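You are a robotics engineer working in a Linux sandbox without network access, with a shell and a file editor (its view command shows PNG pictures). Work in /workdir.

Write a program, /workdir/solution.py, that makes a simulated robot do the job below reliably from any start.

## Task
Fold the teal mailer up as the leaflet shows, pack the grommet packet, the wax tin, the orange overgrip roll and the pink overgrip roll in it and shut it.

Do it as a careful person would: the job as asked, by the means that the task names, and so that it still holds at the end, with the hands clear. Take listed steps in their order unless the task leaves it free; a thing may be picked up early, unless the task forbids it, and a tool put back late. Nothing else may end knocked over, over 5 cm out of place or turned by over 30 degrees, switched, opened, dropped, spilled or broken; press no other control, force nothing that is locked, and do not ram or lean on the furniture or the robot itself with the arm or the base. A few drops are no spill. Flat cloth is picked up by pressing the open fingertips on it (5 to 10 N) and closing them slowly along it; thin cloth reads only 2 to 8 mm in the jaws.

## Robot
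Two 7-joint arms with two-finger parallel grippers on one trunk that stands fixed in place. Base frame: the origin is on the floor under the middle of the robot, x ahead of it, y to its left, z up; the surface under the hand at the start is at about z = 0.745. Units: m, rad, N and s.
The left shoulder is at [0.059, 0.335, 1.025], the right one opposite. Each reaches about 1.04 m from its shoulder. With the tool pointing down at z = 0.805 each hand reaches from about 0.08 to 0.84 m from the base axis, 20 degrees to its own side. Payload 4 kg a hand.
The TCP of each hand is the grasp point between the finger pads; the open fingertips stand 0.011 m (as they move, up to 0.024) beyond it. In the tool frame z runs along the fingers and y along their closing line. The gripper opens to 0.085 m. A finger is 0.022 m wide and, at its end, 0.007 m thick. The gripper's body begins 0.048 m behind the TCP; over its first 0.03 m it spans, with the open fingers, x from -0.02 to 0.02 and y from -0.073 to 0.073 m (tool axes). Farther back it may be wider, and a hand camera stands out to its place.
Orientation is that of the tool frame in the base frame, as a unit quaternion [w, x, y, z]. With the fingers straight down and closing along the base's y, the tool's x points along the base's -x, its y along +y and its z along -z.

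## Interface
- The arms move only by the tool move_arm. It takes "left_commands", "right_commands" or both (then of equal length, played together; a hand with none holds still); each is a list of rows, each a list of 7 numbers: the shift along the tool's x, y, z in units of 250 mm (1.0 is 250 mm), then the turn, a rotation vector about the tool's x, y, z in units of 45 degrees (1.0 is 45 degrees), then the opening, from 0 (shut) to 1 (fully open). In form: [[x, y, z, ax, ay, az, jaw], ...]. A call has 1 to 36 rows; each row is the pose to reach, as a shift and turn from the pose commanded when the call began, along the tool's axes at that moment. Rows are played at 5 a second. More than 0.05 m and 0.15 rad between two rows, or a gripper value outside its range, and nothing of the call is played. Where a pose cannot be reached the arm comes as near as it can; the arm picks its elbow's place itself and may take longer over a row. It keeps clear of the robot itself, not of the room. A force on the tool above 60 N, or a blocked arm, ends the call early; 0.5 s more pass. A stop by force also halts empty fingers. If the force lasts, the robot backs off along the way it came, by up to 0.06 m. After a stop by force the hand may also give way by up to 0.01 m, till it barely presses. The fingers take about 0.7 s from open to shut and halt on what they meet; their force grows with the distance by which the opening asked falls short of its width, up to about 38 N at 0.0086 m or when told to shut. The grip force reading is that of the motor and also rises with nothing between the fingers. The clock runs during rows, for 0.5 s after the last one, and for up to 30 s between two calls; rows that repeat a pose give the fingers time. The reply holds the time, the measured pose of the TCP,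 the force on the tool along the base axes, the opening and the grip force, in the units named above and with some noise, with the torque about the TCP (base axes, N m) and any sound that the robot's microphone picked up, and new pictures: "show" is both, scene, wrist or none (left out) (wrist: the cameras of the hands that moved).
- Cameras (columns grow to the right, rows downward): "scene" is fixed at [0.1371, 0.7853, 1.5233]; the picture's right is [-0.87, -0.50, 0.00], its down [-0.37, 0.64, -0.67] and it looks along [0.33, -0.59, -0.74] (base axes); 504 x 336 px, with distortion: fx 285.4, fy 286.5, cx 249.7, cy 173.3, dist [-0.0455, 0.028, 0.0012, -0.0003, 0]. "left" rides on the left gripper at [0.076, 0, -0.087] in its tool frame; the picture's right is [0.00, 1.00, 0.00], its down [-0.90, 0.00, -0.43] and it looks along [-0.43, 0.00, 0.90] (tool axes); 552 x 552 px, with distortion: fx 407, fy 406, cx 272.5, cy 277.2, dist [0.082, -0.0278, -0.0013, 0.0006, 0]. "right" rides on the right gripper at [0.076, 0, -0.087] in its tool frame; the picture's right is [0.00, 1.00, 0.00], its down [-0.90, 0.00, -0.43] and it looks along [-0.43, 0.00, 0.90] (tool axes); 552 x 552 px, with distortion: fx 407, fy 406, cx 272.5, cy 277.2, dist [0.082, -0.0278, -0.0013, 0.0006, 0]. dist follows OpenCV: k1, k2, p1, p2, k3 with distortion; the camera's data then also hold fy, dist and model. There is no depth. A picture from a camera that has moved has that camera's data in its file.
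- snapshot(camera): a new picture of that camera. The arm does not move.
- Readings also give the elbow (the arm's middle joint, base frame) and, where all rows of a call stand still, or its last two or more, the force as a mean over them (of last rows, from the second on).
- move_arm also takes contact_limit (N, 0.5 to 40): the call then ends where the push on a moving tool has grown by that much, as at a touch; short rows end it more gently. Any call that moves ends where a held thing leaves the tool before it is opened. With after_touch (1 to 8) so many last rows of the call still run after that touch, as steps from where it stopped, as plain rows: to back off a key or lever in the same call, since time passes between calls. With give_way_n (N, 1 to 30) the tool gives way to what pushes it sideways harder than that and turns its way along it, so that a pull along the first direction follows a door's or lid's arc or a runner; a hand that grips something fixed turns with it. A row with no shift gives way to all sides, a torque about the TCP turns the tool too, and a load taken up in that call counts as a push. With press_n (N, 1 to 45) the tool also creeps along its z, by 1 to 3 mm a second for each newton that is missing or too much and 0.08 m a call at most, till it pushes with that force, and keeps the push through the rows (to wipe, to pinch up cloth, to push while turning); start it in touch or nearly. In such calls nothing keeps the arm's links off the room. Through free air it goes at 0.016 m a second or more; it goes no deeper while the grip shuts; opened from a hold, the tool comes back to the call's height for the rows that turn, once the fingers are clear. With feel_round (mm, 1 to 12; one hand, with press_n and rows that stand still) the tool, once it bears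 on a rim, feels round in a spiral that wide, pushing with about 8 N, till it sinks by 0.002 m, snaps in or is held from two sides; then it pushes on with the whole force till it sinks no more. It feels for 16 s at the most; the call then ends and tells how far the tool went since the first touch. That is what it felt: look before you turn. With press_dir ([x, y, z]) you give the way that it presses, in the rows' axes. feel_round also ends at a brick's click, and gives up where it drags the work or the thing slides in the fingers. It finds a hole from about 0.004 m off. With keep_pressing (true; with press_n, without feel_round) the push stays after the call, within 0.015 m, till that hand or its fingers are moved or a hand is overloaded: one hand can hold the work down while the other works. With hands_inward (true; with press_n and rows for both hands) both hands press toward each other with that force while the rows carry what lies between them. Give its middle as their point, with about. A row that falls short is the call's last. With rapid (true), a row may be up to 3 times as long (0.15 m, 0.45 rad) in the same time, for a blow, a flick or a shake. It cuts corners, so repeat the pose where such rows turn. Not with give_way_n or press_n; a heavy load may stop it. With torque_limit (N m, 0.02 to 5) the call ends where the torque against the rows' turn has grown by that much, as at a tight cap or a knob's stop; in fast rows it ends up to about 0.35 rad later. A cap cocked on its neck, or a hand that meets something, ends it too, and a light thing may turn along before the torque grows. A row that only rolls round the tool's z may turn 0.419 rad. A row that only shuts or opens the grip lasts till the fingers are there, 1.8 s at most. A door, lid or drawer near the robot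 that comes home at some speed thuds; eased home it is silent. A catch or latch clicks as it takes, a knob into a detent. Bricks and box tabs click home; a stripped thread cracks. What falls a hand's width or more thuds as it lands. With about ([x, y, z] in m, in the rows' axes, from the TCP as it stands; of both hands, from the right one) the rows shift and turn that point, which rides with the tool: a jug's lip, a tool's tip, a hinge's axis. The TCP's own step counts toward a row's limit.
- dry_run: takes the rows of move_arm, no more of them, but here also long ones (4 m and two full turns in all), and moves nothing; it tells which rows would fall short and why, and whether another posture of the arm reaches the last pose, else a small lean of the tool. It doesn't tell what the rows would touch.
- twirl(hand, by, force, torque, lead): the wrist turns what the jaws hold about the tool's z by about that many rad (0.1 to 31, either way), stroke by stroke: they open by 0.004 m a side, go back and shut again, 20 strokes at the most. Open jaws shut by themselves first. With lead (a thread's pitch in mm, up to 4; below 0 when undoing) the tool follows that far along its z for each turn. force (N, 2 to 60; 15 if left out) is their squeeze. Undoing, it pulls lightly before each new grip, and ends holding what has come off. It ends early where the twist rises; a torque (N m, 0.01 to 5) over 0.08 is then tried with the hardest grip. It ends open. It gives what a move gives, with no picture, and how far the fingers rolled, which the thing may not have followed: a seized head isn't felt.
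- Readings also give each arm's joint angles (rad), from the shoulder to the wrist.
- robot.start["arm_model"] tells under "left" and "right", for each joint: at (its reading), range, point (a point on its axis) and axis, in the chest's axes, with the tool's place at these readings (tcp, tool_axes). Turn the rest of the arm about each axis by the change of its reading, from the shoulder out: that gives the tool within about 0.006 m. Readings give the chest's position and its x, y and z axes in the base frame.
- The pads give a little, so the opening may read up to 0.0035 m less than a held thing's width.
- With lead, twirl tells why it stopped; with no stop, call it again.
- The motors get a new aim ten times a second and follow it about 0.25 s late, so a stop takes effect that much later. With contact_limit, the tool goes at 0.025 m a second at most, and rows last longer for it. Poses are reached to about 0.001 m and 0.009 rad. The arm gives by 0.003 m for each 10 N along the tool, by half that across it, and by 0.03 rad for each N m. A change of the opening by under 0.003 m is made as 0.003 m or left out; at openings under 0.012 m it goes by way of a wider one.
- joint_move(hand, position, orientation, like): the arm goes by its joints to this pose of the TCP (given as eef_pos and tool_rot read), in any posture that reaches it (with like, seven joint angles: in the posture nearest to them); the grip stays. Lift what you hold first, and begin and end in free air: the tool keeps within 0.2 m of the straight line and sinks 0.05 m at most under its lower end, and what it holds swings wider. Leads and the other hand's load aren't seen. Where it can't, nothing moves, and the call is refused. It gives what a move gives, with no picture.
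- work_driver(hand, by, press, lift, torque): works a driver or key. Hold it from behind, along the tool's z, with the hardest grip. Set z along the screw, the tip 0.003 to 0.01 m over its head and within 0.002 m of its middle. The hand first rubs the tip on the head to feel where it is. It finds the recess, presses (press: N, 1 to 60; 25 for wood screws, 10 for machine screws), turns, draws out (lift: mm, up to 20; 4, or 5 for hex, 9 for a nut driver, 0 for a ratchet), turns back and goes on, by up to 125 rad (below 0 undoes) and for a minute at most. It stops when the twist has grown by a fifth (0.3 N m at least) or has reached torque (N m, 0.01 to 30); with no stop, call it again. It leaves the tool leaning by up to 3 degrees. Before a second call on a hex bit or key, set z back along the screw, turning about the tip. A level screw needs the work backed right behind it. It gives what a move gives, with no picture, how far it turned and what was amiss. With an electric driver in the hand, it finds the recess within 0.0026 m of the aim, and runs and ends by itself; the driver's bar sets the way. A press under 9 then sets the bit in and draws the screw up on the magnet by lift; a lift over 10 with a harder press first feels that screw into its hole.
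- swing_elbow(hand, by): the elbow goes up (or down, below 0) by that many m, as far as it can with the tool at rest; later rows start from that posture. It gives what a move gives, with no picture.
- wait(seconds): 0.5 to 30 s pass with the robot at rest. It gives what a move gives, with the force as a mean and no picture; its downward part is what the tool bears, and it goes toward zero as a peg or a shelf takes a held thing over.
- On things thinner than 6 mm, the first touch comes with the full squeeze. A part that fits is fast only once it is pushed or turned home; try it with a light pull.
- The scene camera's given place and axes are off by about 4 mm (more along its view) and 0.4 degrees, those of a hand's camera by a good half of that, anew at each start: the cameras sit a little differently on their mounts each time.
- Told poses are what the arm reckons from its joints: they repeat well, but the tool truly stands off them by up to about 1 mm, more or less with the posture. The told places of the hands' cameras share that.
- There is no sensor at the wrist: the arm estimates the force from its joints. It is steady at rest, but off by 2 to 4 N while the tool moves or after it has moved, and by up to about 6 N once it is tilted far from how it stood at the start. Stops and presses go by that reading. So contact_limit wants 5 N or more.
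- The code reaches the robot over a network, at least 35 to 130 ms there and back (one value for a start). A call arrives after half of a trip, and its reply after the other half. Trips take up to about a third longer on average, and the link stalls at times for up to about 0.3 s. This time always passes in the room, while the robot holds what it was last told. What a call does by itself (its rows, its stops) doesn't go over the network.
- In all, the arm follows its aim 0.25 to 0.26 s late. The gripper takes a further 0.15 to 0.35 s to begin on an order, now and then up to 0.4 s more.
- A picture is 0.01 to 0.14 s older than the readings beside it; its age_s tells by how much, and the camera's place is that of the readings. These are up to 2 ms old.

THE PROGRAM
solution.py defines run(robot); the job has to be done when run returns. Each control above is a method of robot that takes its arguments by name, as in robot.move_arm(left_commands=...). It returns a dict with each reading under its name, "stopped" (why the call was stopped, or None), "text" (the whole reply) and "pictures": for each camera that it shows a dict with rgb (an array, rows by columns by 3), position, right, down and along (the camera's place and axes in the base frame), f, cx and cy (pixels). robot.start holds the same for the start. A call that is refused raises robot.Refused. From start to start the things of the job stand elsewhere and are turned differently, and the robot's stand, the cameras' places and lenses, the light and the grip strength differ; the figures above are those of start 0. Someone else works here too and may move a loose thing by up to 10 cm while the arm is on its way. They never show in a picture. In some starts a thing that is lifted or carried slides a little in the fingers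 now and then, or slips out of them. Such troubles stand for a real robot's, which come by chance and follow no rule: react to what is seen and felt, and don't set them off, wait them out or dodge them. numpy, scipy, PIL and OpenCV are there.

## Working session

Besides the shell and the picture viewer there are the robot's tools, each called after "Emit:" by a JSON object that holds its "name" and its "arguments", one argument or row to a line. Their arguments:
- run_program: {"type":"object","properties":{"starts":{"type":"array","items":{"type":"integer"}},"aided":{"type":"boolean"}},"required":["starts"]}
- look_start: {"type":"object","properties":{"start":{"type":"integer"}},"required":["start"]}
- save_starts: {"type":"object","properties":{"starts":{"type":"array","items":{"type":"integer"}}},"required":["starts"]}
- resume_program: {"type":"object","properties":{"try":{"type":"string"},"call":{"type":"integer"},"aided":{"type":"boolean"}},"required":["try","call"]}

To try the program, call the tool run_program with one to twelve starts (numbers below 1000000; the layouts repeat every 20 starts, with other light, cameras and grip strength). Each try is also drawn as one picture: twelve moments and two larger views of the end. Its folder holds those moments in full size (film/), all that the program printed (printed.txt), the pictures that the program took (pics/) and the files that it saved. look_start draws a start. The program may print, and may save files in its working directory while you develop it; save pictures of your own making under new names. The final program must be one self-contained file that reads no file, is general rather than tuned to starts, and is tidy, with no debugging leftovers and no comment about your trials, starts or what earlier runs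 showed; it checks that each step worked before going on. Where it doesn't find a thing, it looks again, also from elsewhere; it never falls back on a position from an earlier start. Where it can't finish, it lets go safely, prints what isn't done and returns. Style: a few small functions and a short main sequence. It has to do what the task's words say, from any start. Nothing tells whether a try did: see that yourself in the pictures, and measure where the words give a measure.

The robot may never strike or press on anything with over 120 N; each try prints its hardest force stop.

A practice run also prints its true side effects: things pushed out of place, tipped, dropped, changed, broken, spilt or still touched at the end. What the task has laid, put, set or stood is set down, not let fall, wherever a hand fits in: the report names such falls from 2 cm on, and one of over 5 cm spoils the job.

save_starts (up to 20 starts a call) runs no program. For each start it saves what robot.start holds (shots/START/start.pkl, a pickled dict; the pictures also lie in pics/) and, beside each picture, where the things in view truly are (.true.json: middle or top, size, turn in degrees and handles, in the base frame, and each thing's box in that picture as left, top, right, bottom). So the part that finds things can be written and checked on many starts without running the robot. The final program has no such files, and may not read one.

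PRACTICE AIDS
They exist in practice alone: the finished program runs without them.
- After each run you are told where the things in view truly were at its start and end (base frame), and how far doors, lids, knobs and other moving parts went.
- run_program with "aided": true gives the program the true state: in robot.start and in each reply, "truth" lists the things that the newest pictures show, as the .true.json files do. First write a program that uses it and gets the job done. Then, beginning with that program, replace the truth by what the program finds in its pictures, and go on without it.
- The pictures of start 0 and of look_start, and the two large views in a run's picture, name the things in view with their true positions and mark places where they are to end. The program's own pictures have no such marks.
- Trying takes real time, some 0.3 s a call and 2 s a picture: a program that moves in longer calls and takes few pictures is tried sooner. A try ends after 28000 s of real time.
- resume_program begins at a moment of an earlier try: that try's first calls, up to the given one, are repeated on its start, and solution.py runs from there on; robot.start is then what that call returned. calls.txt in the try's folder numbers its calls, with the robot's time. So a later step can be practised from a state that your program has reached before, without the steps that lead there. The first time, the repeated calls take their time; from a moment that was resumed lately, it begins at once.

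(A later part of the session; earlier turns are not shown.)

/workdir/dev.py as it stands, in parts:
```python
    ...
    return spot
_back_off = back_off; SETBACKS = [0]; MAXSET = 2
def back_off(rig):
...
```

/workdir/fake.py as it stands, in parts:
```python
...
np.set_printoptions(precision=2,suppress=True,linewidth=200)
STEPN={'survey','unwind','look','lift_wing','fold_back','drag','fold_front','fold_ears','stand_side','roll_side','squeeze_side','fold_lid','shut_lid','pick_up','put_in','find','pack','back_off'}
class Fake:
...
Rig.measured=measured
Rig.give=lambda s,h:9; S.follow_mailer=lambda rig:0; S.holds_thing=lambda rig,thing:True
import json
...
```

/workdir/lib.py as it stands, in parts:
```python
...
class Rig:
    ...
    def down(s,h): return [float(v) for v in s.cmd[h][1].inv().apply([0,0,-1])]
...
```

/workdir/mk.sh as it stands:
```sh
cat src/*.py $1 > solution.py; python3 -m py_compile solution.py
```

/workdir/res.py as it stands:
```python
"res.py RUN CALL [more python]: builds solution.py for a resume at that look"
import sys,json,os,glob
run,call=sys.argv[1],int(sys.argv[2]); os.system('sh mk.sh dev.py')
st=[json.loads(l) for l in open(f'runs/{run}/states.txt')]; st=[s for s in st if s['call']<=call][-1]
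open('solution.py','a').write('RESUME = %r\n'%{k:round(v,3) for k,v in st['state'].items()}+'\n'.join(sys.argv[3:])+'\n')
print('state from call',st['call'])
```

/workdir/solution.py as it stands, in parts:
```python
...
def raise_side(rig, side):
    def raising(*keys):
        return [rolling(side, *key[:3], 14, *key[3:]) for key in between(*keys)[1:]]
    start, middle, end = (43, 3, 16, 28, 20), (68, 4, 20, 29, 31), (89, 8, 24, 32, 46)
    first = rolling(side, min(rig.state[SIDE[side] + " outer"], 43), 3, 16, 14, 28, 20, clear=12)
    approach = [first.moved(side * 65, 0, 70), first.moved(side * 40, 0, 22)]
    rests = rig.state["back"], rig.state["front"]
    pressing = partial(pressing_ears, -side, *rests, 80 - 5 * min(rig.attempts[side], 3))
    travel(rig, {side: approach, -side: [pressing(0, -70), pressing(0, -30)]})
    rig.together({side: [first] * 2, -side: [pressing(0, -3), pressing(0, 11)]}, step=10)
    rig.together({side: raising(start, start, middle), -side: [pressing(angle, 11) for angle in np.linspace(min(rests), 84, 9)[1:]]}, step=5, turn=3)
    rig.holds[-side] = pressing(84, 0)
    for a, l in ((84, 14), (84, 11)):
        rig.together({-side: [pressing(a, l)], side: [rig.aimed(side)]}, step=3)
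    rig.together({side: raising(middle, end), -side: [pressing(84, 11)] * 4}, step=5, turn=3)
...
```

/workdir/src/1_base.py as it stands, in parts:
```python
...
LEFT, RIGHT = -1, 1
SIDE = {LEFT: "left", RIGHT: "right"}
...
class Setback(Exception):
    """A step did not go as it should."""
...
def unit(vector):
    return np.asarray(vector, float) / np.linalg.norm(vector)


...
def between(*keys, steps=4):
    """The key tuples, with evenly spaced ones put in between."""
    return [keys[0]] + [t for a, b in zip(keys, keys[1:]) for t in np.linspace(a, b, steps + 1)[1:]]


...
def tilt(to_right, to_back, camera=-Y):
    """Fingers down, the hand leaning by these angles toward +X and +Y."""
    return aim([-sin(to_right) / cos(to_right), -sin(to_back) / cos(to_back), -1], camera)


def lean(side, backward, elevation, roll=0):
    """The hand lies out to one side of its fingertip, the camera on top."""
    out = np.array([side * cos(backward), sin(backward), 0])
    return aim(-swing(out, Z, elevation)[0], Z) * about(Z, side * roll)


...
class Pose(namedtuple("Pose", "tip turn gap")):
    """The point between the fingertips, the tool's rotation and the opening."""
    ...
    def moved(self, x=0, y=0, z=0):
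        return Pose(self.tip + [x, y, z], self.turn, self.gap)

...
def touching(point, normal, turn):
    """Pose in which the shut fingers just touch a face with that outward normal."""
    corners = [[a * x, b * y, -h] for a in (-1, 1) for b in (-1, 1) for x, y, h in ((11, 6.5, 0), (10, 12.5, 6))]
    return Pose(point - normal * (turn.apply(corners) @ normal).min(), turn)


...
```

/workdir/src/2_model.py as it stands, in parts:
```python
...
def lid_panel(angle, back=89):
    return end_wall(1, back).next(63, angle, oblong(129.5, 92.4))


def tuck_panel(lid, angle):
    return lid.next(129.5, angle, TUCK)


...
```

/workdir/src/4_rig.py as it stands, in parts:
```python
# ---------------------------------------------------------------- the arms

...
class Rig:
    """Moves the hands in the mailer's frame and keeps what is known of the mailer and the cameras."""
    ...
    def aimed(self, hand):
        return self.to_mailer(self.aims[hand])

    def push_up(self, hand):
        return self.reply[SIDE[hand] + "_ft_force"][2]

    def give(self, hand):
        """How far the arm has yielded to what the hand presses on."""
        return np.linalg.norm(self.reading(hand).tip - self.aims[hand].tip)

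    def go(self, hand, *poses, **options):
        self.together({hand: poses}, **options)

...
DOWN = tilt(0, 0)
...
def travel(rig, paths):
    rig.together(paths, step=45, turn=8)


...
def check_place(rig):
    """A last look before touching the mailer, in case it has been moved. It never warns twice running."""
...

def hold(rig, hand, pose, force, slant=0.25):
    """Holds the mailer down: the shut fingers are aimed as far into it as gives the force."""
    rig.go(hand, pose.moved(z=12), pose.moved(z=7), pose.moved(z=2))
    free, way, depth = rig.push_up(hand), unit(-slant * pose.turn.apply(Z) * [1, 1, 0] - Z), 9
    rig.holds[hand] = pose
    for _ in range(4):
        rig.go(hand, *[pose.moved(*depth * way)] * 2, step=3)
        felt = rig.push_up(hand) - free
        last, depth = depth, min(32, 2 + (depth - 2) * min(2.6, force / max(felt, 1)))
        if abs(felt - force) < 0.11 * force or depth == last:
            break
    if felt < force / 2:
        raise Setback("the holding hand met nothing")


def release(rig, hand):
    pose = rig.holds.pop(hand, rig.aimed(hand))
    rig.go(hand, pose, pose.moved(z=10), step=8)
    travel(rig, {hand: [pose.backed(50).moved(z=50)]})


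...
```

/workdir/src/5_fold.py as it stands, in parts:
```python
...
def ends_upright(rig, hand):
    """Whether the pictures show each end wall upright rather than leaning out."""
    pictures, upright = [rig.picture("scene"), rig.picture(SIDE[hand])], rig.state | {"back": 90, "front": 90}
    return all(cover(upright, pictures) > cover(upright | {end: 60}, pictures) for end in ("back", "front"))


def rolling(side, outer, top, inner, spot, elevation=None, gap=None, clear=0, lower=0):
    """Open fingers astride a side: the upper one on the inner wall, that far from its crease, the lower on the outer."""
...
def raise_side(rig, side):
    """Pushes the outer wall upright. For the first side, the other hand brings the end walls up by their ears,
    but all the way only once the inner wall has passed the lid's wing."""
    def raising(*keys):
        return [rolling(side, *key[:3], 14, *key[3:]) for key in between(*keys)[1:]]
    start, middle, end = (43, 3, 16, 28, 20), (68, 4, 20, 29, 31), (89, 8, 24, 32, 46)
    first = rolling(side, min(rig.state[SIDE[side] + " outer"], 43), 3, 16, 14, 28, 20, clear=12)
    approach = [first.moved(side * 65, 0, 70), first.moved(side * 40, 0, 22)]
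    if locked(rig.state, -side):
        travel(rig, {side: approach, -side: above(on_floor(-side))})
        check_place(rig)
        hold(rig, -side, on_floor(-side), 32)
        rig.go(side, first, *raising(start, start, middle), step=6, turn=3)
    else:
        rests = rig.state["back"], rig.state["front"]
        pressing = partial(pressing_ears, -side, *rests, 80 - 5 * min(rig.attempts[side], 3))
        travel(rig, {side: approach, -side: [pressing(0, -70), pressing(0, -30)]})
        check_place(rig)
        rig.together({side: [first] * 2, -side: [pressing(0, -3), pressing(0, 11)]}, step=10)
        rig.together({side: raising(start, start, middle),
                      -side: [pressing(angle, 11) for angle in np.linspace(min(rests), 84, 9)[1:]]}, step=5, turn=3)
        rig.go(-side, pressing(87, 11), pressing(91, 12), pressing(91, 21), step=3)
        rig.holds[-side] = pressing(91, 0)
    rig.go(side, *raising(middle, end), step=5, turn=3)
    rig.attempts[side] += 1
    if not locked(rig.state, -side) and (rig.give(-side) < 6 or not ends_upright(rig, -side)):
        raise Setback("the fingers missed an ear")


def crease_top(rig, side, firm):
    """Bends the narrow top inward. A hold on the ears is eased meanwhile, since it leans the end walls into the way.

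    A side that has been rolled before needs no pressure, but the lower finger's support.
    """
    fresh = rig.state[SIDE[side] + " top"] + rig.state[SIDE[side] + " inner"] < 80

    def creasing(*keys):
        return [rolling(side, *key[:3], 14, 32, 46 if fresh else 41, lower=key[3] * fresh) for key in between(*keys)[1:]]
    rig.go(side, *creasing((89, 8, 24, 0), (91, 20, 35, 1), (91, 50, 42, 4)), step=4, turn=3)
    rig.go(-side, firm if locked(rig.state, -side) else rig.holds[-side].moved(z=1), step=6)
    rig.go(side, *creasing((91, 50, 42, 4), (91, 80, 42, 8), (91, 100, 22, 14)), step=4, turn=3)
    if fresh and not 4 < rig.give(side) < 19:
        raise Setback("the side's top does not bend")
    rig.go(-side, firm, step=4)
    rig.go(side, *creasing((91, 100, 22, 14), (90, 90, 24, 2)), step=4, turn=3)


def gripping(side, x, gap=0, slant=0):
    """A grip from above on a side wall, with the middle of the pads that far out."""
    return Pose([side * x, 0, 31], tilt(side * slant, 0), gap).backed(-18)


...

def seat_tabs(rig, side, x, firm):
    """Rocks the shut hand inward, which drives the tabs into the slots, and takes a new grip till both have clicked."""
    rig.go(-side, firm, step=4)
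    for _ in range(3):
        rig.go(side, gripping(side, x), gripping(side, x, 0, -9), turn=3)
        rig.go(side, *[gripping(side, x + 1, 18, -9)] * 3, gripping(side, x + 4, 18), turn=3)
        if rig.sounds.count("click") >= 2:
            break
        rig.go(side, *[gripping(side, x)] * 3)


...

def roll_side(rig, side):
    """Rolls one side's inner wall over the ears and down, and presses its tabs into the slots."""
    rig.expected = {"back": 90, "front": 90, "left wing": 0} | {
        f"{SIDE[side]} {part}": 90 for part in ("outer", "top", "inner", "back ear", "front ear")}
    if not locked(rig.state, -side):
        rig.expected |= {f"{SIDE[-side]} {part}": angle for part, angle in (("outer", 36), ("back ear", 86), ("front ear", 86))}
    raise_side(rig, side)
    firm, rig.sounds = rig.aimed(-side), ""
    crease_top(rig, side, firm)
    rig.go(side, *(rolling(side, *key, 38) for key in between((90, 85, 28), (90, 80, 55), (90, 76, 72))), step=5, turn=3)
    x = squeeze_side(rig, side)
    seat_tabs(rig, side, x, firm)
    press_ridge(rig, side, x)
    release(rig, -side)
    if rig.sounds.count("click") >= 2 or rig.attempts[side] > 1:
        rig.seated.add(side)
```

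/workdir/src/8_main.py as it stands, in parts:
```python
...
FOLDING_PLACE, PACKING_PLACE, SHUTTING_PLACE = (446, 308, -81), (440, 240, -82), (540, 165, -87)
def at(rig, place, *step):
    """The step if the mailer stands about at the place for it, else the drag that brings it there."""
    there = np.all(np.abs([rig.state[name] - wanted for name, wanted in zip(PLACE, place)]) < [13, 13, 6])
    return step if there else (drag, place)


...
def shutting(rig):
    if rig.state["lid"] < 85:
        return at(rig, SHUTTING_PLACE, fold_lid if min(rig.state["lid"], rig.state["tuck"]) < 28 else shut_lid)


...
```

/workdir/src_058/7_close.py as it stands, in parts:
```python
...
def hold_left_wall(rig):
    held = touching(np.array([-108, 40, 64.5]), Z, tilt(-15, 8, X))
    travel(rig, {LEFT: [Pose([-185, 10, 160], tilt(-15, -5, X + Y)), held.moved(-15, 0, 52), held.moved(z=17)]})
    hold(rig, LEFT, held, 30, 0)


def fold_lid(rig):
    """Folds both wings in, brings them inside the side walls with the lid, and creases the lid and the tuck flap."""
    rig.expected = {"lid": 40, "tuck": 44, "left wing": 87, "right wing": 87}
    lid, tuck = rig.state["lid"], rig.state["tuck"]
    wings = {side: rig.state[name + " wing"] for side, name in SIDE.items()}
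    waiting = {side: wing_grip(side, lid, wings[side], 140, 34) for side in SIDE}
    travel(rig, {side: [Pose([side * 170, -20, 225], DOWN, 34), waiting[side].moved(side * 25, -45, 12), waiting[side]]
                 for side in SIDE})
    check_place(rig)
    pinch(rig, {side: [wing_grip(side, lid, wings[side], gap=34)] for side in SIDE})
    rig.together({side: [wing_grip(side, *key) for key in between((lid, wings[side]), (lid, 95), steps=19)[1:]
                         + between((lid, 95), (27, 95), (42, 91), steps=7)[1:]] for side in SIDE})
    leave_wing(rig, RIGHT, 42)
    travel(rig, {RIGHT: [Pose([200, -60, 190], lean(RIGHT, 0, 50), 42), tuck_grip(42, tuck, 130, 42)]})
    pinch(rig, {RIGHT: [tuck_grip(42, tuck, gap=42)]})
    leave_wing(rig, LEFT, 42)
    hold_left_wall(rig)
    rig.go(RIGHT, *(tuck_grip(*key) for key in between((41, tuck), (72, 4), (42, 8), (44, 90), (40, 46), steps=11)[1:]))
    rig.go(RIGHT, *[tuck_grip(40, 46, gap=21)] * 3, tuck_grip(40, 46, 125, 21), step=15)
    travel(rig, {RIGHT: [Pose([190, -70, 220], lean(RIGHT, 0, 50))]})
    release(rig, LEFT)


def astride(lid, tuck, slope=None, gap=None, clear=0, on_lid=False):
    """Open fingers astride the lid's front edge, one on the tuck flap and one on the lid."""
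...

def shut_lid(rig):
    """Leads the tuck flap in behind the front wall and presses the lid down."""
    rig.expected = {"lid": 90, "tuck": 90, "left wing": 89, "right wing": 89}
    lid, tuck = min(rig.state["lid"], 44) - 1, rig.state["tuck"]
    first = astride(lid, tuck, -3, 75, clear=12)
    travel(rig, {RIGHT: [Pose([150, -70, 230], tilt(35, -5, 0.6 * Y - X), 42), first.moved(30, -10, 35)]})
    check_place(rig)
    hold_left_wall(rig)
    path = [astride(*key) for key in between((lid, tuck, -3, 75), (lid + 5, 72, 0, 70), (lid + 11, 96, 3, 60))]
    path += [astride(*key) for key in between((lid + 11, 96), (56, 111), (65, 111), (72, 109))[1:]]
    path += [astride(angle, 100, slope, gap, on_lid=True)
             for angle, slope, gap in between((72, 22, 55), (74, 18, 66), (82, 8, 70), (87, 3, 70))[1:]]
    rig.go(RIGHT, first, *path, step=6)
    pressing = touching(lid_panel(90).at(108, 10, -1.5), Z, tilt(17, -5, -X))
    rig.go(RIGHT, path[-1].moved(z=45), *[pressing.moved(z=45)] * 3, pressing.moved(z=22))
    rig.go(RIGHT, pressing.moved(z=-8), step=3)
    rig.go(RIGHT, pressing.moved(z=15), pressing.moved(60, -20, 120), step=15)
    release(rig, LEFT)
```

```bash
cd /workdir && cp -r src src_063 && python3 - <<'E'
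import re
def sub(f, a, b):
    s=open(f).read(); assert s.count(a)==1,(f,a,s.count(a)); open(f,'w').write(s.replace(a,b))
f='src/4_rig.py'
sub(f,'def hold(rig, hand, pose, force, slant=0.25):','def hold(rig, hand, pose, force, way=None):')
sub(f,'''    free, way, depth = rig.push_up(hand), unit(-slant * pose.turn.apply(Z) * [1, 1, 0] - Z), 9
''','''    free, depth = rig.push_up(hand), 9
    way = unit(-0.25 * pose.turn.apply(Z) * [1, 1, 0] - Z if way is None else way)
''')
f='src/5_fold.py'
sub(f,'''    """Pushes the outer wall upright. For the first side, the other hand brings the end walls up by their ears,
    but all the way only once the inner wall has passed the lid's wing."""''','''    """Pushes the outer wall upright. For the first side, the other hand brings the end walls up by their ears
    meanwhile. It presses lightly, or they would lean in under the side's top."""''')
sub(f,'''        rig.go(-side, pressing(87, 11), pressing(91, 12), pressing(91, 21), step=3)
        rig.holds[-side] = pressing(91, 0)
''','''        rig.holds[-side] = pressing(84, 0)
''')
sub(f,'(rig.give(-side) < 6 or not ends_upright(rig, -side))','not ends_upright(rig, -side)')
s=open(f).read(); a=s.index('def crease_top'); b=s.index('def gripping')
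s=s[:a]+'''def crease_top(rig, side):
    """Bends the narrow top inward. A side that has been rolled before needs no pressure, but the lower finger's support."""
    fresh = rig.state[SIDE[side] + " top"] + rig.state[SIDE[side] + " inner"] < 80

    def creasing(*keys):
        return [rolling(side, *key[:3], 14, 32, 46 if fresh else 41, lower=key[3] * fresh) for key in between(*keys)[1:]]
    rig.go(side, *creasing((89, 8, 24, 0), (91, 20, 35, 1), (91, 50, 42, 4)), step=4, turn=3)
    rig.go(side, *creasing((91, 50, 42, 4), (91, 80, 42, 8), (91, 100, 22, 14)), step=4, turn=3)
    if fresh and not 4 < rig.give(side) < 19:
        raise Setback("the side's top does not bend")
    rig.go(side, *creasing((91, 100, 22, 14), (90, 90, 24, 2)), step=4, turn=3)


'''+s[b:]
a=s.index('def seat_tabs'); b=s.index('def roll_side')
s=s[:a]+'''def seat_tabs(rig, side, x):
    """Rocks the shut hand inward, which drives the tabs into the slots, and takes a new grip till both have clicked."""
    for slant in (9, 12, 15) if side == LEFT else (9, 9, 9):
        rig.go(side, gripping(side, x), gripping(side, x, 0, -slant), turn=3)
        rig.go(side, *[gripping(side, x + 1, 9 + slant, -slant)] * 3, gripping(side, x + 4, 18), turn=3)
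        if rig.sounds.count("click") >= 2:
            break
        rig.go(side, *[gripping(side, x)] * 3)


def press_ridge(rig, side, x):
    """Lets go widely, since a side that springs open clings to the fingers, and presses the tabs all the way in."""
    wide, ridge = gripping(side, x + 16, 70), Pose([side * x, 0, 66], DOWN)
    rig.go(side, *[wide] * 4, wide.moved(z=85), *[ridge.moved(z=30)] * 4)
    hold(rig, side, ridge, 28)
    release(rig, side)


'''+s[b:]
open(f,'w').write(s)
sub(f,'''    firm, rig.sounds = rig.aimed(-side), ""
    crease_top(rig, side, firm)
''','''    rig.sounds = ""
    crease_top(rig, side)
''')
sub(f,'seat_tabs(rig, side, x, firm)','seat_tabs(rig, side, x)')
f='src/7_close.py'
sub(f,'hold(rig, LEFT, held, 30, 0)','hold(rig, LEFT, held, 30, [-0.05, -0.25, -1])')
s=open(f).read(); a=s.index('def shut_lid'); b=s.index('# ------', a) if '# ------' in s[a:] else len(s)
s=s[:a]+'''def tuck_in(rig):
    """Folds the tuck flap well under, leads it in behind the front wall and brings the lid most of the way down."""
    rig.expected = {"lid": 84, "tuck": 96, "left wing": 89, "right wing": 89}
    lid, tuck = min(rig.state["lid"], 46) - 1, rig.state["tuck"]
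    first = astride(lid, tuck, -3, 75, clear=12)
    travel(rig, {RIGHT: [Pose([150, -70, 230], tilt(35, -5, 0.6 * Y - X), 42), first.moved(30, -10, 35)]})
    check_place(rig)
    hold_left_wall(rig)
    folding = between((lid, tuck, -3, 75), (lid + 5, 72, 0, 70), (lid / 2 + 30, 96, 3, 60))
    rig.go(RIGHT, first, *(astride(*key) for key in folding), step=6)
    rig.go(RIGHT, *(astride(*key) for key in between((lid / 2 + 30, 96), (55, 120), (64, 121), (72, 115))[1:]), step=6)
    if rig.give(RIGHT) > 7:
        raise Setback("the tuck flap has met the front wall")
    lowering = between((72, 22, 55), (74, 18, 66), (82, 8, 70), (87, 3, 70))[1:]
    rig.go(RIGHT, *(astride(angle, 100, slope, gap, on_lid=True) for angle, slope, gap in lowering), step=6)
    travel(rig, {RIGHT: [rig.aimed(RIGHT).moved(z=45), rig.aimed(RIGHT).moved(60, -10, 120)]})
    release(rig, LEFT)


def reopen_lid(rig):
    """Lifts the lid by the edge of its tuck flap, which has come down outside the front wall."""
    rig.expected = {"lid": 44, "left wing": 87, "right wing": 87}

    def lifting(lid):
        edge = tuck_panel(lid_panel(lid), rig.state["tuck"]).at(56.5, 52)
        return Pose([edge[0], edge[1] + 4, max(13, edge[2] - 26)], lean(RIGHT, -8, 30))
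    path = [lifting(lid) for lid in np.linspace(rig.state["lid"], 34, 14)]
    travel(rig, {RIGHT: [path[0].moved(110, -10, 150), path[0].moved(70, 0, 25)]})
    check_place(rig)
    hold_left_wall(rig)
    rig.go(RIGHT, path[0].moved(45), *path, path[-1].moved(z=-25), path[-1].moved(80, 0, -25), step=10)
    release(rig, LEFT)


def press_lid(rig):
    """Presses the lid's front down flush."""
    rig.expected = {"lid": 91, "tuck": 89}
    pressing = touching(lid_panel(90).at(108, 10, -1.5), Z, tilt(17, -5, -X))
    travel(rig, {RIGHT: [pressing.moved(60, -20, 130), pressing.moved(z=55)]})
    check_place(rig)
    rig.go(RIGHT, pressing.moved(z=35), pressing.moved(z=-6), step=4)
    rig.go(RIGHT, pressing.moved(z=15), pressing.moved(60, -20, 120), step=15)
'''+s[b:]
open(f,'w').write(s)
f='src/8_main.py'
sub(f,'''    if rig.state["lid"] < 85:
        return at(rig, SHUTTING_PLACE, fold_lid if min(rig.state["lid"], rig.state["tuck"]) < 28 else shut_lid)
''','''    lid, tuck = rig.state["lid"], rig.state["tuck"]
    if lid < 28:
        return at(rig, SHUTTING_PLACE, fold_lid)
    if lid < 52:
        return (tuck_in,)
    if tuck < 75:
        return (reopen_lid,)
    if lid < 88.5:
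        return (press_lid,)
''')
E
sed -i "s/'fold_lid','shut_lid'/'fold_lid','tuck_in','press_lid','reopen_lid'/" fake.py; sh mk.sh; sed -n '70,200p' fake.py; python3 fake.py c all 6 2>&1 | grep -E 'roll|squeeze|lid|tuck' | cut -c1-260
```

```text
def fake_sight(rig,thing,pose,near=None):
    pictures_from(rig,{RIGHT:pose})
    if pose is S.OVER_MAILER: return Pose([*S.SLOTS[thing.name],0],Rotation.identity())
    t=[t for c in('scene','right') for t in json.load(open(f'shots/{LAYOUT}/pics/000_{c}.true.json'))['things'] if t['name']==thing.name][0]
    return rig.to_mailer(Pose([1000*t['centre'][0],1000*t['centre'][1],9],about(Z,t['yaw'] if thing is S.PACKET else 0)))
S.sight=fake_sight
if __name__=='__main__':
    collide=sys.argv[1]=='c'; only=sys.argv[2]
    if only=='early':
        S.fold_front=lambda rig:(_ for _ in ()).throw(KeyError("early")); S.back_off=lambda rig:0
    if only in('pack','sides'):
        done=dict(back=90,front=90)|{n:90 for n in HINGES if n.split()[-1] in('ear','outer','top','inner')} if only=='pack' else dict(back=57,front=64)|{n:66 for n in HINGES if 'ear' in n}
        def survey(rig): unwind(rig); rig.state=FLAT|done|dict(zip(PLACE,S.PACKING_PLACE if only=='pack' else S.FOLDING_PLACE)); look(rig)
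        S.survey=survey; S.shutting=lambda rig:None
        if only=='sides': S.packing=lambda rig:None
    for i in map(int,sys.argv[3:]):
        LAYOUT=i; f=main(i,collide); print('layout',i,col.LAY[i],f.calls,'calls',f.rows,'rows')
        for k,d in f.rec.items():
            o=['%s %.2f@%d'%(n,v,l) for n,(v,l) in d.items() if (n.endswith('err') and v<-1) or (n[1]=='j' and v<.2) or (n=='hands' and v<45) or n.startswith('gap') or (n=='maxy' and v<-.72)]
            if o: print('  ',k,', '.join(o))
Setback in 'tuck_in': the tuck flap has met the front wall.
   roll_side-1 lj6 0.18@912, lj7 0.05@912, maxy -0.84@912, gap r link-rW 7.07@919
   squeeze_side-1 hands 44.34@881
   roll_side1 hands 31.07@915, gap l link-L 8.00@919
   squeeze_side1 hands 18.94@881
   fold_lid lj4 0.06@1093, gap l pad-lW 2.98@1094
   tuck_in hands 28.06@1121, gap l pad-lW 2.98@1118
```

```bash
cd /workdir && sed -i 's/    if lid < 28:$/    if min(lid, tuck) < 28:/' src/8_main.py && sed -i 's/Rig.give=lambda s,h:9/Rig.give=lambda s,h:5/' fake.py && sh mk.sh && python3 fake.py c all 6 2>&1 | grep -E 'lid|tuck|Setb|Not' | cut -c1-260; python3 res.py 063_start11 442 "SHOW={'tuck_in','reopen_lid','press_lid'}; HOW='both'; PACKED=list(THINGS); MAXSET=3"
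```

```text
   fold_lid lj4 0.06@1093, gap l pad-lW 2.98@1094
   tuck_in hands 28.06@1121, gap l pad-lW 2.98@1118
state from call 442
```

Emit:
{"name": "resume_program", "arguments": {
  "try": "063_start11",
  "call": 442,
  "aided": true
}}

```text
start 11: the program ran to its end; ended at 881 s after 57 calls; force stops 0; side effects: none; picture: runs/065_start11/film.png
truly, at the start (base frame, m): teal mailer middle [0.457, 0.202, 0.746], turned -92.0 degrees; grommet packet middle [0.446, -0.135, 0.765], turned 1.0 degrees; teal mailer inside top [0.461, 0.201, 0.748], turned -92.0 degrees; wax tin middle [0.529, -0.139, 0.764], turned -3.0 degrees; orange overgrip roll middle [0.441, -0.235, 0.767], turned -3.0 degrees; pink overgrip roll middle [0.525, -0.239, 0.767], turned 17.0 degrees; order board middle [0.485, -0.185, 0.749], turned -3.0 degrees; teal mailer back wall middle [0.555, 0.197, 0.746], turned to -0.0 degrees (shut 90.0, open 0.0); teal mailer left outer wall middle [0.462, 0.336, 0.746], turned to 0.0 degrees (shut 90.0, open 0.0); teal mailer left back ear middle [0.559, 0.327, 0.746], turned to 0.0 degrees (shut 90.0, open 0.0); teal mailer front wall middle [0.359, 0.206, 0.746], turned to 0.0 degrees (shut 90.0, open 0.0); teal mailer left wall top middle [0.464, 0.371, 0.746], turned to 0.0 degrees (shut 90.0, open 0.0); teal mailer lid middle [0.651, 0.193, 0.746], turned to 0.0 degrees (shut 90.0, open 0.0); teal mailer left front ear middle [0.365, 0.335, 0.746], turned to -0.0 degrees (shut 90.0, open 0.0); teal mailer right outer wall middle [0.451, 0.067, 0.746], turned to 0.0 degrees (shut 90.0, open 0.0); teal mailer right back ear middle [0.548, 0.068, 0.746], turned to 0.0 degrees (shut 90.0, open 0.0)
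truly, at the end (base frame, m): teal mailer middle [0.55, 0.161, 0.746], turned -85.0 degrees; teal mailer right wall top middle [0.559, 0.062, 0.809], turned to 91.3 degrees (shut 90.0, open 0.0); teal mailer left wall top middle [0.541, 0.261, 0.809], turned to 90.6 degrees (shut 90.0, open 0.0); teal mailer right lid wing middle [0.558, 0.069, 0.784], turned to 89.0 degrees (shut 90.0, open 0.0); teal mailer right front ear middle [0.522, 0.058, 0.777], turned to 89.6 degrees (shut 90.0, open 0.0); teal mailer left lid wing middle [0.542, 0.253, 0.784], turned to 89.0 degrees (shut 90.0, open 0.0); teal mailer right outer wall middle [0.559, 0.058, 0.778], turned to 89.6 degrees (shut 90.0, open 0.0); teal mailer right inner wall middle [0.558, 0.065, 0.778], turned to 88.0 degrees (shut 90.0, open 0.0); teal mailer left front ear middle [0.504, 0.258, 0.777], turned to 89.6 degrees (shut 90.0, open 0.0); teal mailer lid middle [0.551, 0.161, 0.807], turned to 91.5 degrees (shut 90.0, open 0.0); teal mailer left outer wall middle [0.54, 0.264, 0.778], turned to 89.6 degrees (shut 90.0, open 0.0); teal mailer left inner wall middle [0.541, 0.257, 0.778], turned to 88.8 degrees (shut 90.0, open 0.0); teal mailer front wall middle [0.483, 0.155, 0.778], turned to 89.7 degrees (shut 90.0, open 0.0); teal mailer tuck flap middle [0.486, 0.156, 0.777], turned to 88.0 degrees (shut 90.0, open 0.0); teal mailer back wall middle [0.616, 0.167, 0.778], turned to 90.3 degrees (shut 90.0, open 0.0); order board middle [0.485, -0.185, 0.749], turned -3.0 degrees
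truly, parts that move: teal mailer back wall turns from 90 (shut) to 0 (open) degrees: -0 at the start, -0.1 to 95.4 on the way, 90.3 at the end; teal mailer left outer wall turns from 90 (shut) to 0 (open) degrees: 0 at the start, 0 to 92.6 on the way, 89.6 at the end; teal mailer left back ear turns from 90 (shut) to 0 (open) degrees: 0 at the start, -1.3 to 154.8 on the way, 89.6 at the end; teal mailer front wall turns from 90 (shut) to 0 (open) degrees: 0 at the start, 0 to 91.2 on the way, 89.7 at the end; teal mailer left wall top turns from 90 (shut) to 0 (open) degrees: 0 at the start, 0 to 99.1 on the way, 90.6 at the end; teal mailer lid turns from 90 (shut) to 0 (open) degrees: 0 at the start, -2.3 to 91.5 on the way, 91.5 at the end; teal mailer left front ear turns from 90 (shut) to 0 (open) degrees: -0 at the start, -1 to 156.8 on the way, 89.6 at the end; teal mailer right outer wall turns from 90 (shut) to 0 (open) degrees: 0 at the start, 0 to 90.8 on the way, 89.6 at the end
The mailer is folded, packed and shut.
```

```bash
cd /workdir && cat > lq <<'E'
#!/bin/sh
# lq RUN PATTERN : terse log
W=500 N=900 /workdir/lg "$1" "$2" | sed -E 's/ q\[[^]]*\]//g; s/ (tilt|lbe|lfe|rbe|rfe)=[-0-9]*//g' | sed -E "s/ (${X:-zz})=[-0-9]*//g" | cut -c1-${C:-220} | tail -${T:-40}
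E
chmod +x lq; X='lO|lT|lI|rO|rT|rI' ./lq 065 'lid|tuck|^==|hold:'; cat runs/065*/printed.txt
```

```text
--- 065_start11
==look #8 t=788 cpu=0.5 TRUE x=548 y=162 yaw=-85 B=91 F=90 L=86 K=40 lW=88 rW=89 | ERR x+0.8 y-0.4 yaw-0.5
#9 reopen_lid:1138 R[122 -104 45] d[0.2 0.2 -0.4] g0 F[-1 -2 -2] TRUE x=548 y=162 yaw=-85 B=91 F=90 L=86 K=40 lW=88 rW=89
#14 hold:593 L[-108 40 70] d[0.2 0.2 0.2] g0 F[0 -1 -2]
#15 hold:598 L[-108 39 64] d[0.5 1.3 4.6] g0 F[0 0 6]
#16 hold:598 L[-107 39 64] d[1.6 4 15] g0 F[-1 -1 24]
#17 hold:598 L[-107 39 64] d[2 4.4 17.3] g0 F[-1 -2 27]
#18 reopen_lid:1141 Lhold F[-2 -2 27] R[53 -53 156] d[1.2 -0.3 0.7] g0 F[1 -3 -1] TRUE x=548 y=162 yaw=-85 B=90 F=90 L=31 K=46 lW=84 rW=84
#19 reopen_lid:1141 Lhold F[-2 -2 28] R[133 -53 139] d[0.7 -0.2 0.5] g0 F[-1 -3 -2] TRUE x=548 y=162 yaw=-85 B=90 F=90 L=31 K=46 lW=84 rW=83
==look #26 t=822 cpu=3.1 TRUE x=548 y=162 yaw=-85 B=90 F=90 L=31 K=52 lW=84 rW=83 | ERR x+0.8 y-0.7 yaw-0.5 K-12.1 lW-3.5 rW-13.3
#27 tuck_in:1116 R[31 9 242] d[0.6 0.1 -0] g75 F[0 -2 0] TRUE x=548 y=162 yaw=-85 B=90 F=90 L=31 K=52 lW=84 rW=83
#32 hold:593 L[-108 40 71] d[0.3 0.1 0.4] g0 F[1 -3 0]
#33 hold:598 L[-108 39 64] d[0.3 0.8 4.5] g0 F[0 -2 7]
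#34 hold:598 L[-108 39 64] d[1 3.5 14.9] g0 F[-2 -3 27]
#35 hold:598 L[-108 39 64] d[1.2 4.1 17.3] g0 F[-1 -3 29]
#36 tuck_in:1120 Lhold F[-1 -3 29] R[1 -16 140] d[1.1 -1 1.5] g61 F[-1 -4 2] TRUE x=549 y=162 yaw=-85 B=89 F=90 L=45 K=90 lW=88 rW=88
#37 tuck_in:1121 Lhold F[0 -2 29] R[1 -33 86] d[0.5 -2.1 1.2] g51 F[0 -6 0] TRUE x=550 y=161 yaw=-85 B=89 F=90 L=74 K=104 lW=88 rW=88
#38 tuck_in:1125 Lhold F[-1 -2 29] R[0 -47 77] d[0.3 0.6 3.8] g70 F[-1 -3 2] TRUE x=550 y=161 yaw=-85 B=89 F=90 L=84 K=95 lW=88 rW=89
#39 tuck_in:1126 Lhold F[-1 -3 29] R[59 -58 192] d[-0.8 -0.5 -1.2] g69 F[0 -1 0] TRUE x=550 y=161 yaw=-85 B=90 F=90 L=84 K=95 lW=88 rW=89
==look #46 t=865 cpu=0.4 TRUE x=550 y=161 yaw=-85 B=90 F=90 L=84 K=95 lW=88 rW=89 | ERR x-0.1 y+0.0 yaw-0.0
#47 press_lid:1149 R[9 -40 127] d[-0.6 -0.1 0.2] g0 F[1 -2 -1] TRUE x=550 y=161 yaw=-85 B=90 F=90 L=84 K=95 lW=88 rW=89
#51 press_lid:1151 R[10 -41 66] d[-0.5 -0.3 0.9] g0 F[-1 -2 2] TRUE x=550 y=161 yaw=-85 B=90 F=90 L=92 K=88 lW=89 rW=89
#52 press_lid:1152 R[70 -60 192] d[0.2 0.2 0.7] g0 F[0 -1 -1] TRUE x=550 y=161 yaw=-85 B=90 F=90 L=92 K=88 lW=89 rW=89
==look #57 t=881 cpu=0.4 TRUE x=550 y=161 yaw=-85 B=90 F=90 L=92 K=88 lW=89 rW=89 | ERR x-0.1 y-0.0 yaw-0.0
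The mailer is folded, packed and shut.
```

```bash
cd /workdir && python3 - <<'E'
def sub(f, a, b):
    s=open(f).read(); assert s.count(a)==1,(f,a,s.count(a)); open(f,'w').write(s.replace(a,b))
f='src/7_close.py'
sub(f,'rig.expected = {"lid": 44, "left wing": 87, "right wing": 87}','rig.expected = {"lid": 40, "tuck": rig.state["tuck"] + 8, "left wing": 86, "right wing": 86}')
sub(f,'np.linspace(rig.state["lid"], 34, 14)','np.linspace(rig.state["lid"], 42, 12)')
s=open('dev.py').read()
s=s.replace("_back_off = back_off;","""_go = Rig.go; SPLIT = {}
def go(self, hand, *poses, **options):
    n = SPLIT.get(inspect.currentframe().f_back.f_code.co_name)
    for k in range(0, len(poses), n or 999): _go(self, hand, *poses[k:k + (n or 999)], **options)
Rig.go = go
_back_off = back_off;""")
open('dev.py','w').write(s)
E
python3 res.py 063_start11 422 "SHOW={'tuck_in'}; HOW='both'; SPLIT={'tuck_in':2}; PACKED=list(THINGS); MAXSET=3"
```

```text
state from call 422
```

Emit:
{"name": "resume_program", "arguments": {
  "try": "063_start11",
  "call": 422,
  "aided": true
}}

```text
start 11: the program ran to its end; ended at 813 s after 53 calls; force stops 0; side effects: none; picture: runs/066_start11/film.png
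truly, at the start (base frame, m): teal mailer middle [0.457, 0.202, 0.746], turned -92.0 degrees; grommet packet middle [0.446, -0.135, 0.765], turned 1.0 degrees; teal mailer inside top [0.461, 0.201, 0.748], turned -92.0 degrees; wax tin middle [0.529, -0.139, 0.764], turned -3.0 degrees; orange overgrip roll middle [0.441, -0.235, 0.767], turned -3.0 degrees; pink overgrip roll middle [0.525, -0.239, 0.767], turned 17.0 degrees; order board middle [0.485, -0.185, 0.749], turned -3.0 degrees; teal mailer back wall middle [0.555, 0.197, 0.746], turned to -0.0 degrees (shut 90.0, open 0.0); teal mailer left outer wall middle [0.462, 0.336, 0.746], turned to 0.0 degrees (shut 90.0, open 0.0); teal mailer left back ear middle [0.559, 0.327, 0.746], turned to 0.0 degrees (shut 90.0, open 0.0); teal mailer front wall middle [0.359, 0.206, 0.746], turned to 0.0 degrees (shut 90.0, open 0.0); teal mailer left wall top middle [0.464, 0.371, 0.746], turned to 0.0 degrees (shut 90.0, open 0.0); teal mailer lid middle [0.651, 0.193, 0.746], turned to 0.0 degrees (shut 90.0, open 0.0); teal mailer left front ear middle [0.365, 0.335, 0.746], turned to -0.0 degrees (shut 90.0, open 0.0); teal mailer right outer wall middle [0.451, 0.067, 0.746], turned to 0.0 degrees (shut 90.0, open 0.0); teal mailer right back ear middle [0.548, 0.068, 0.746], turned to 0.0 degrees (shut 90.0, open 0.0)
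truly, at the end (base frame, m): teal mailer middle [0.545, 0.163, 0.746], turned -86.0 degrees; teal mailer right wall top middle [0.551, 0.063, 0.809], turned to 91.6 degrees (shut 90.0, open 0.0); teal mailer left wall top middle [0.539, 0.263, 0.81], turned to 89.1 degrees (shut 90.0, open 0.0); teal mailer right lid wing middle [0.55, 0.071, 0.784], turned to 89.0 degrees (shut 90.0, open 0.0); teal mailer right front ear middle [0.514, 0.061, 0.777], turned to 89.6 degrees (shut 90.0, open 0.0); teal mailer left lid wing middle [0.539, 0.255, 0.784], turned to 89.0 degrees (shut 90.0, open 0.0); teal mailer left front ear middle [0.502, 0.261, 0.777], turned to 89.6 degrees (shut 90.0, open 0.0); teal mailer right outer wall middle [0.551, 0.06, 0.778], turned to 89.6 degrees (shut 90.0, open 0.0); teal mailer lid middle [0.545, 0.163, 0.808], turned to 90.4 degrees (shut 90.0, open 0.0); teal mailer right inner wall middle [0.551, 0.067, 0.778], turned to 87.8 degrees (shut 90.0, open 0.0); teal mailer left outer wall middle [0.539, 0.267, 0.778], turned to 89.6 degrees (shut 90.0, open 0.0); teal mailer left inner wall middle [0.539, 0.259, 0.779], turned to 90.2 degrees (shut 90.0, open 0.0); teal mailer tuck flap middle [0.481, 0.159, 0.778], turned to 89.3 degrees (shut 90.0, open 0.0); teal mailer front wall middle [0.478, 0.159, 0.778], turned to 89.3 degrees (shut 90.0, open 0.0); teal mailer back wall middle [0.611, 0.167, 0.778], turned to 91.1 degrees (shut 90.0, open 0.0); order board middle [0.485, -0.185, 0.749], turned -3.0 degrees
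truly, parts that move: teal mailer back wall turns from 90 (shut) to 0 (open) degrees: -0 at the start, -0.1 to 95.4 on the way, 91.1 at the end; teal mailer left outer wall turns from 90 (shut) to 0 (open) degrees: 0 at the start, 0 to 92.6 on the way, 89.6 at the end; teal mailer left back ear turns from 90 (shut) to 0 (open) degrees: 0 at the start, -1.3 to 154.8 on the way, 89.6 at the end; teal mailer front wall turns from 90 (shut) to 0 (open) degrees: 0 at the start, 0 to 91.2 on the way, 89.3 at the end; teal mailer left wall top turns from 90 (shut) to 0 (open) degrees: 0 at the start, 0 to 99.1 on the way, 89.1 at the end; teal mailer lid turns from 90 (shut) to 0 (open) degrees: 0 at the start, -2.3 to 90.4 on the way, 90.4 at the end; teal mailer left front ear turns from 90 (shut) to 0 (open) degrees: -0 at the start, -1 to 156.8 on the way, 89.6 at the end; teal mailer right outer wall turns from 90 (shut) to 0 (open) degrees: 0 at the start, 0 to 90.8 on the way, 89.6 at the end
The mailer is folded, packed and shut.
```

```bash
cd /workdir && X='lO|lT|lI|rO|rT|rI|lW|rW' ./lq 066 'tuck|^==' | sed 's/Lhold F\[[^]]*\]//'; cat runs/066*/printed.txt
```

```text
--- 066_start11
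==look #8 t=743 cpu=0.5 TRUE x=544 y=164 yaw=-87 L=38 K=42 | ERR x+0.1 y-0.9 yaw-0.2 rT-2.5 rI+2.8
#9 tuck_in:1116 R[30 -9 228] d[0.4 0.8 0.1] g75 F[0 -1 -1] TRUE x=544 y=164 yaw=-87 B=91 F=90 L=38 K=42
#18 tuck_in:1120  R[1 -3 181] d[0.5 -0.5 0.2] g75 F[0 -1 0] TRUE x=544 y=164 yaw=-87 B=91 F=90 L=37 K=42
#19 tuck_in:1120  R[0 -10 169] d[0.1 -1 0.6] g72 F[0 -2 2] TRUE x=544 y=164 yaw=-87 B=91 F=90 L=39 K=49
#20 tuck_in:1120  R[1 -14 156] d[0.5 -0.8 0.4] g69 F[0 -3 2] TRUE x=544 y=164 yaw=-87 B=91 F=90 L=42 K=63
#21 tuck_in:1120  R[0 -19 144] d[0.3 -1.9 0.9] g65 F[1 -5 3] TRUE x=544 y=164 yaw=-87 B=90 F=90 L=48 K=73
#22 tuck_in:1120  R[0 -22 132] d[0.2 -2.9 1.5] g61 F[2 -6 3] TRUE x=544 y=164 yaw=-87 B=89 F=90 L=52 K=83
#23 tuck_in:1121  R[0 -23 119] d[0.5 -3.2 0.4] g54 F[1 -6 2] TRUE x=544 y=163 yaw=-87 B=88 F=90 L=56 K=97
#24 tuck_in:1121  R[0 -23 113] d[0.2 -3.1 0.8] g47 F[1 -6 2] TRUE x=545 y=163 yaw=-87 B=88 F=90 L=60 K=111
#25 tuck_in:1121  R[-1 -26 106] d[-0.9 -2.6 0.9] g47 F[0 -5 2] TRUE x=545 y=163 yaw=-87 B=88 F=90 L=62 K=112
#26 tuck_in:1121  R[0 -26 99] d[-0.2 -0.6 0.7] g45 F[-1 -4 2] TRUE x=545 y=163 yaw=-87 B=89 F=90 L=65 K=117
#27 tuck_in:1121  R[0 -30 93] d[-0.1 -1.2 1.7] g48 F[-1 -4 3] TRUE x=545 y=163 yaw=-87 B=90 F=90 L=67 K=112
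#28 tuck_in:1121  R[0 -32 86] d[0.2 -0.6 1.2] g49 F[-1 -3 2] TRUE x=545 y=163 yaw=-86 B=90 F=90 L=71 K=112
#29 tuck_in:1125  R[0 -38 82] d[0.3 -0.6 -0.6] g60 F[0 -2 0] TRUE x=545 y=163 yaw=-86 B=91 F=90 L=72 K=102
#30 tuck_in:1125  R[0 -41 82] d[0.1 -0.7 -0.1] g67 F[0 -2 -1] TRUE x=545 y=163 yaw=-86 B=91 F=90 L=72 K=102
#31 tuck_in:1125  R[0 -44 83] d[-0.2 -0.2 3.4] g69 F[1 -2 3] TRUE x=545 y=163 yaw=-86 B=91 F=90 L=73 K=102
#32 tuck_in:1125  R[0 -46 80] d[-0.2 0.3 3.4] g70 F[-1 -2 4] TRUE x=545 y=163 yaw=-86 B=91 F=90 L=77 K=100
#33 tuck_in:1125  R[0 -46 78] d[-0.3 0.4 3.2] g69 F[0 -2 5] TRUE x=545 y=163 yaw=-86 B=91 F=90 L=80 K=98
#34 tuck_in:1125  R[0 -47 75] d[-0.3 0 2.7] g69 F[0 -2 3] TRUE x=545 y=163 yaw=-86 B=91 F=90 L=82 K=96
#35 tuck_in:1126  R[59 -58 191] d[-0.8 -0.7 -1.3] g69 F[0 -1 -1] TRUE x=545 y=163 yaw=-86 B=91 F=90 L=82 K=96
==look #42 t=796 cpu=0.5 TRUE x=545 y=163 yaw=-86 B=91 F=90 L=82 K=96 | ERR x+0.4 y-0.2 yaw-0.6 rI+2.7
==look #53 t=812 cpu=0.4 TRUE x=545 y=163 yaw=-86 B=91 F=89 L=90 K=89 | ERR x+0.3 y-0.5 yaw-0.7
The mailer is folded, packed and shut.
```

```bash
cd /workdir
sh mk.sh dev.py; echo "MAXSET=8; SHOW={'crease_top','tuck_in'}" >> solution.py
```

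```text
(no output)
```

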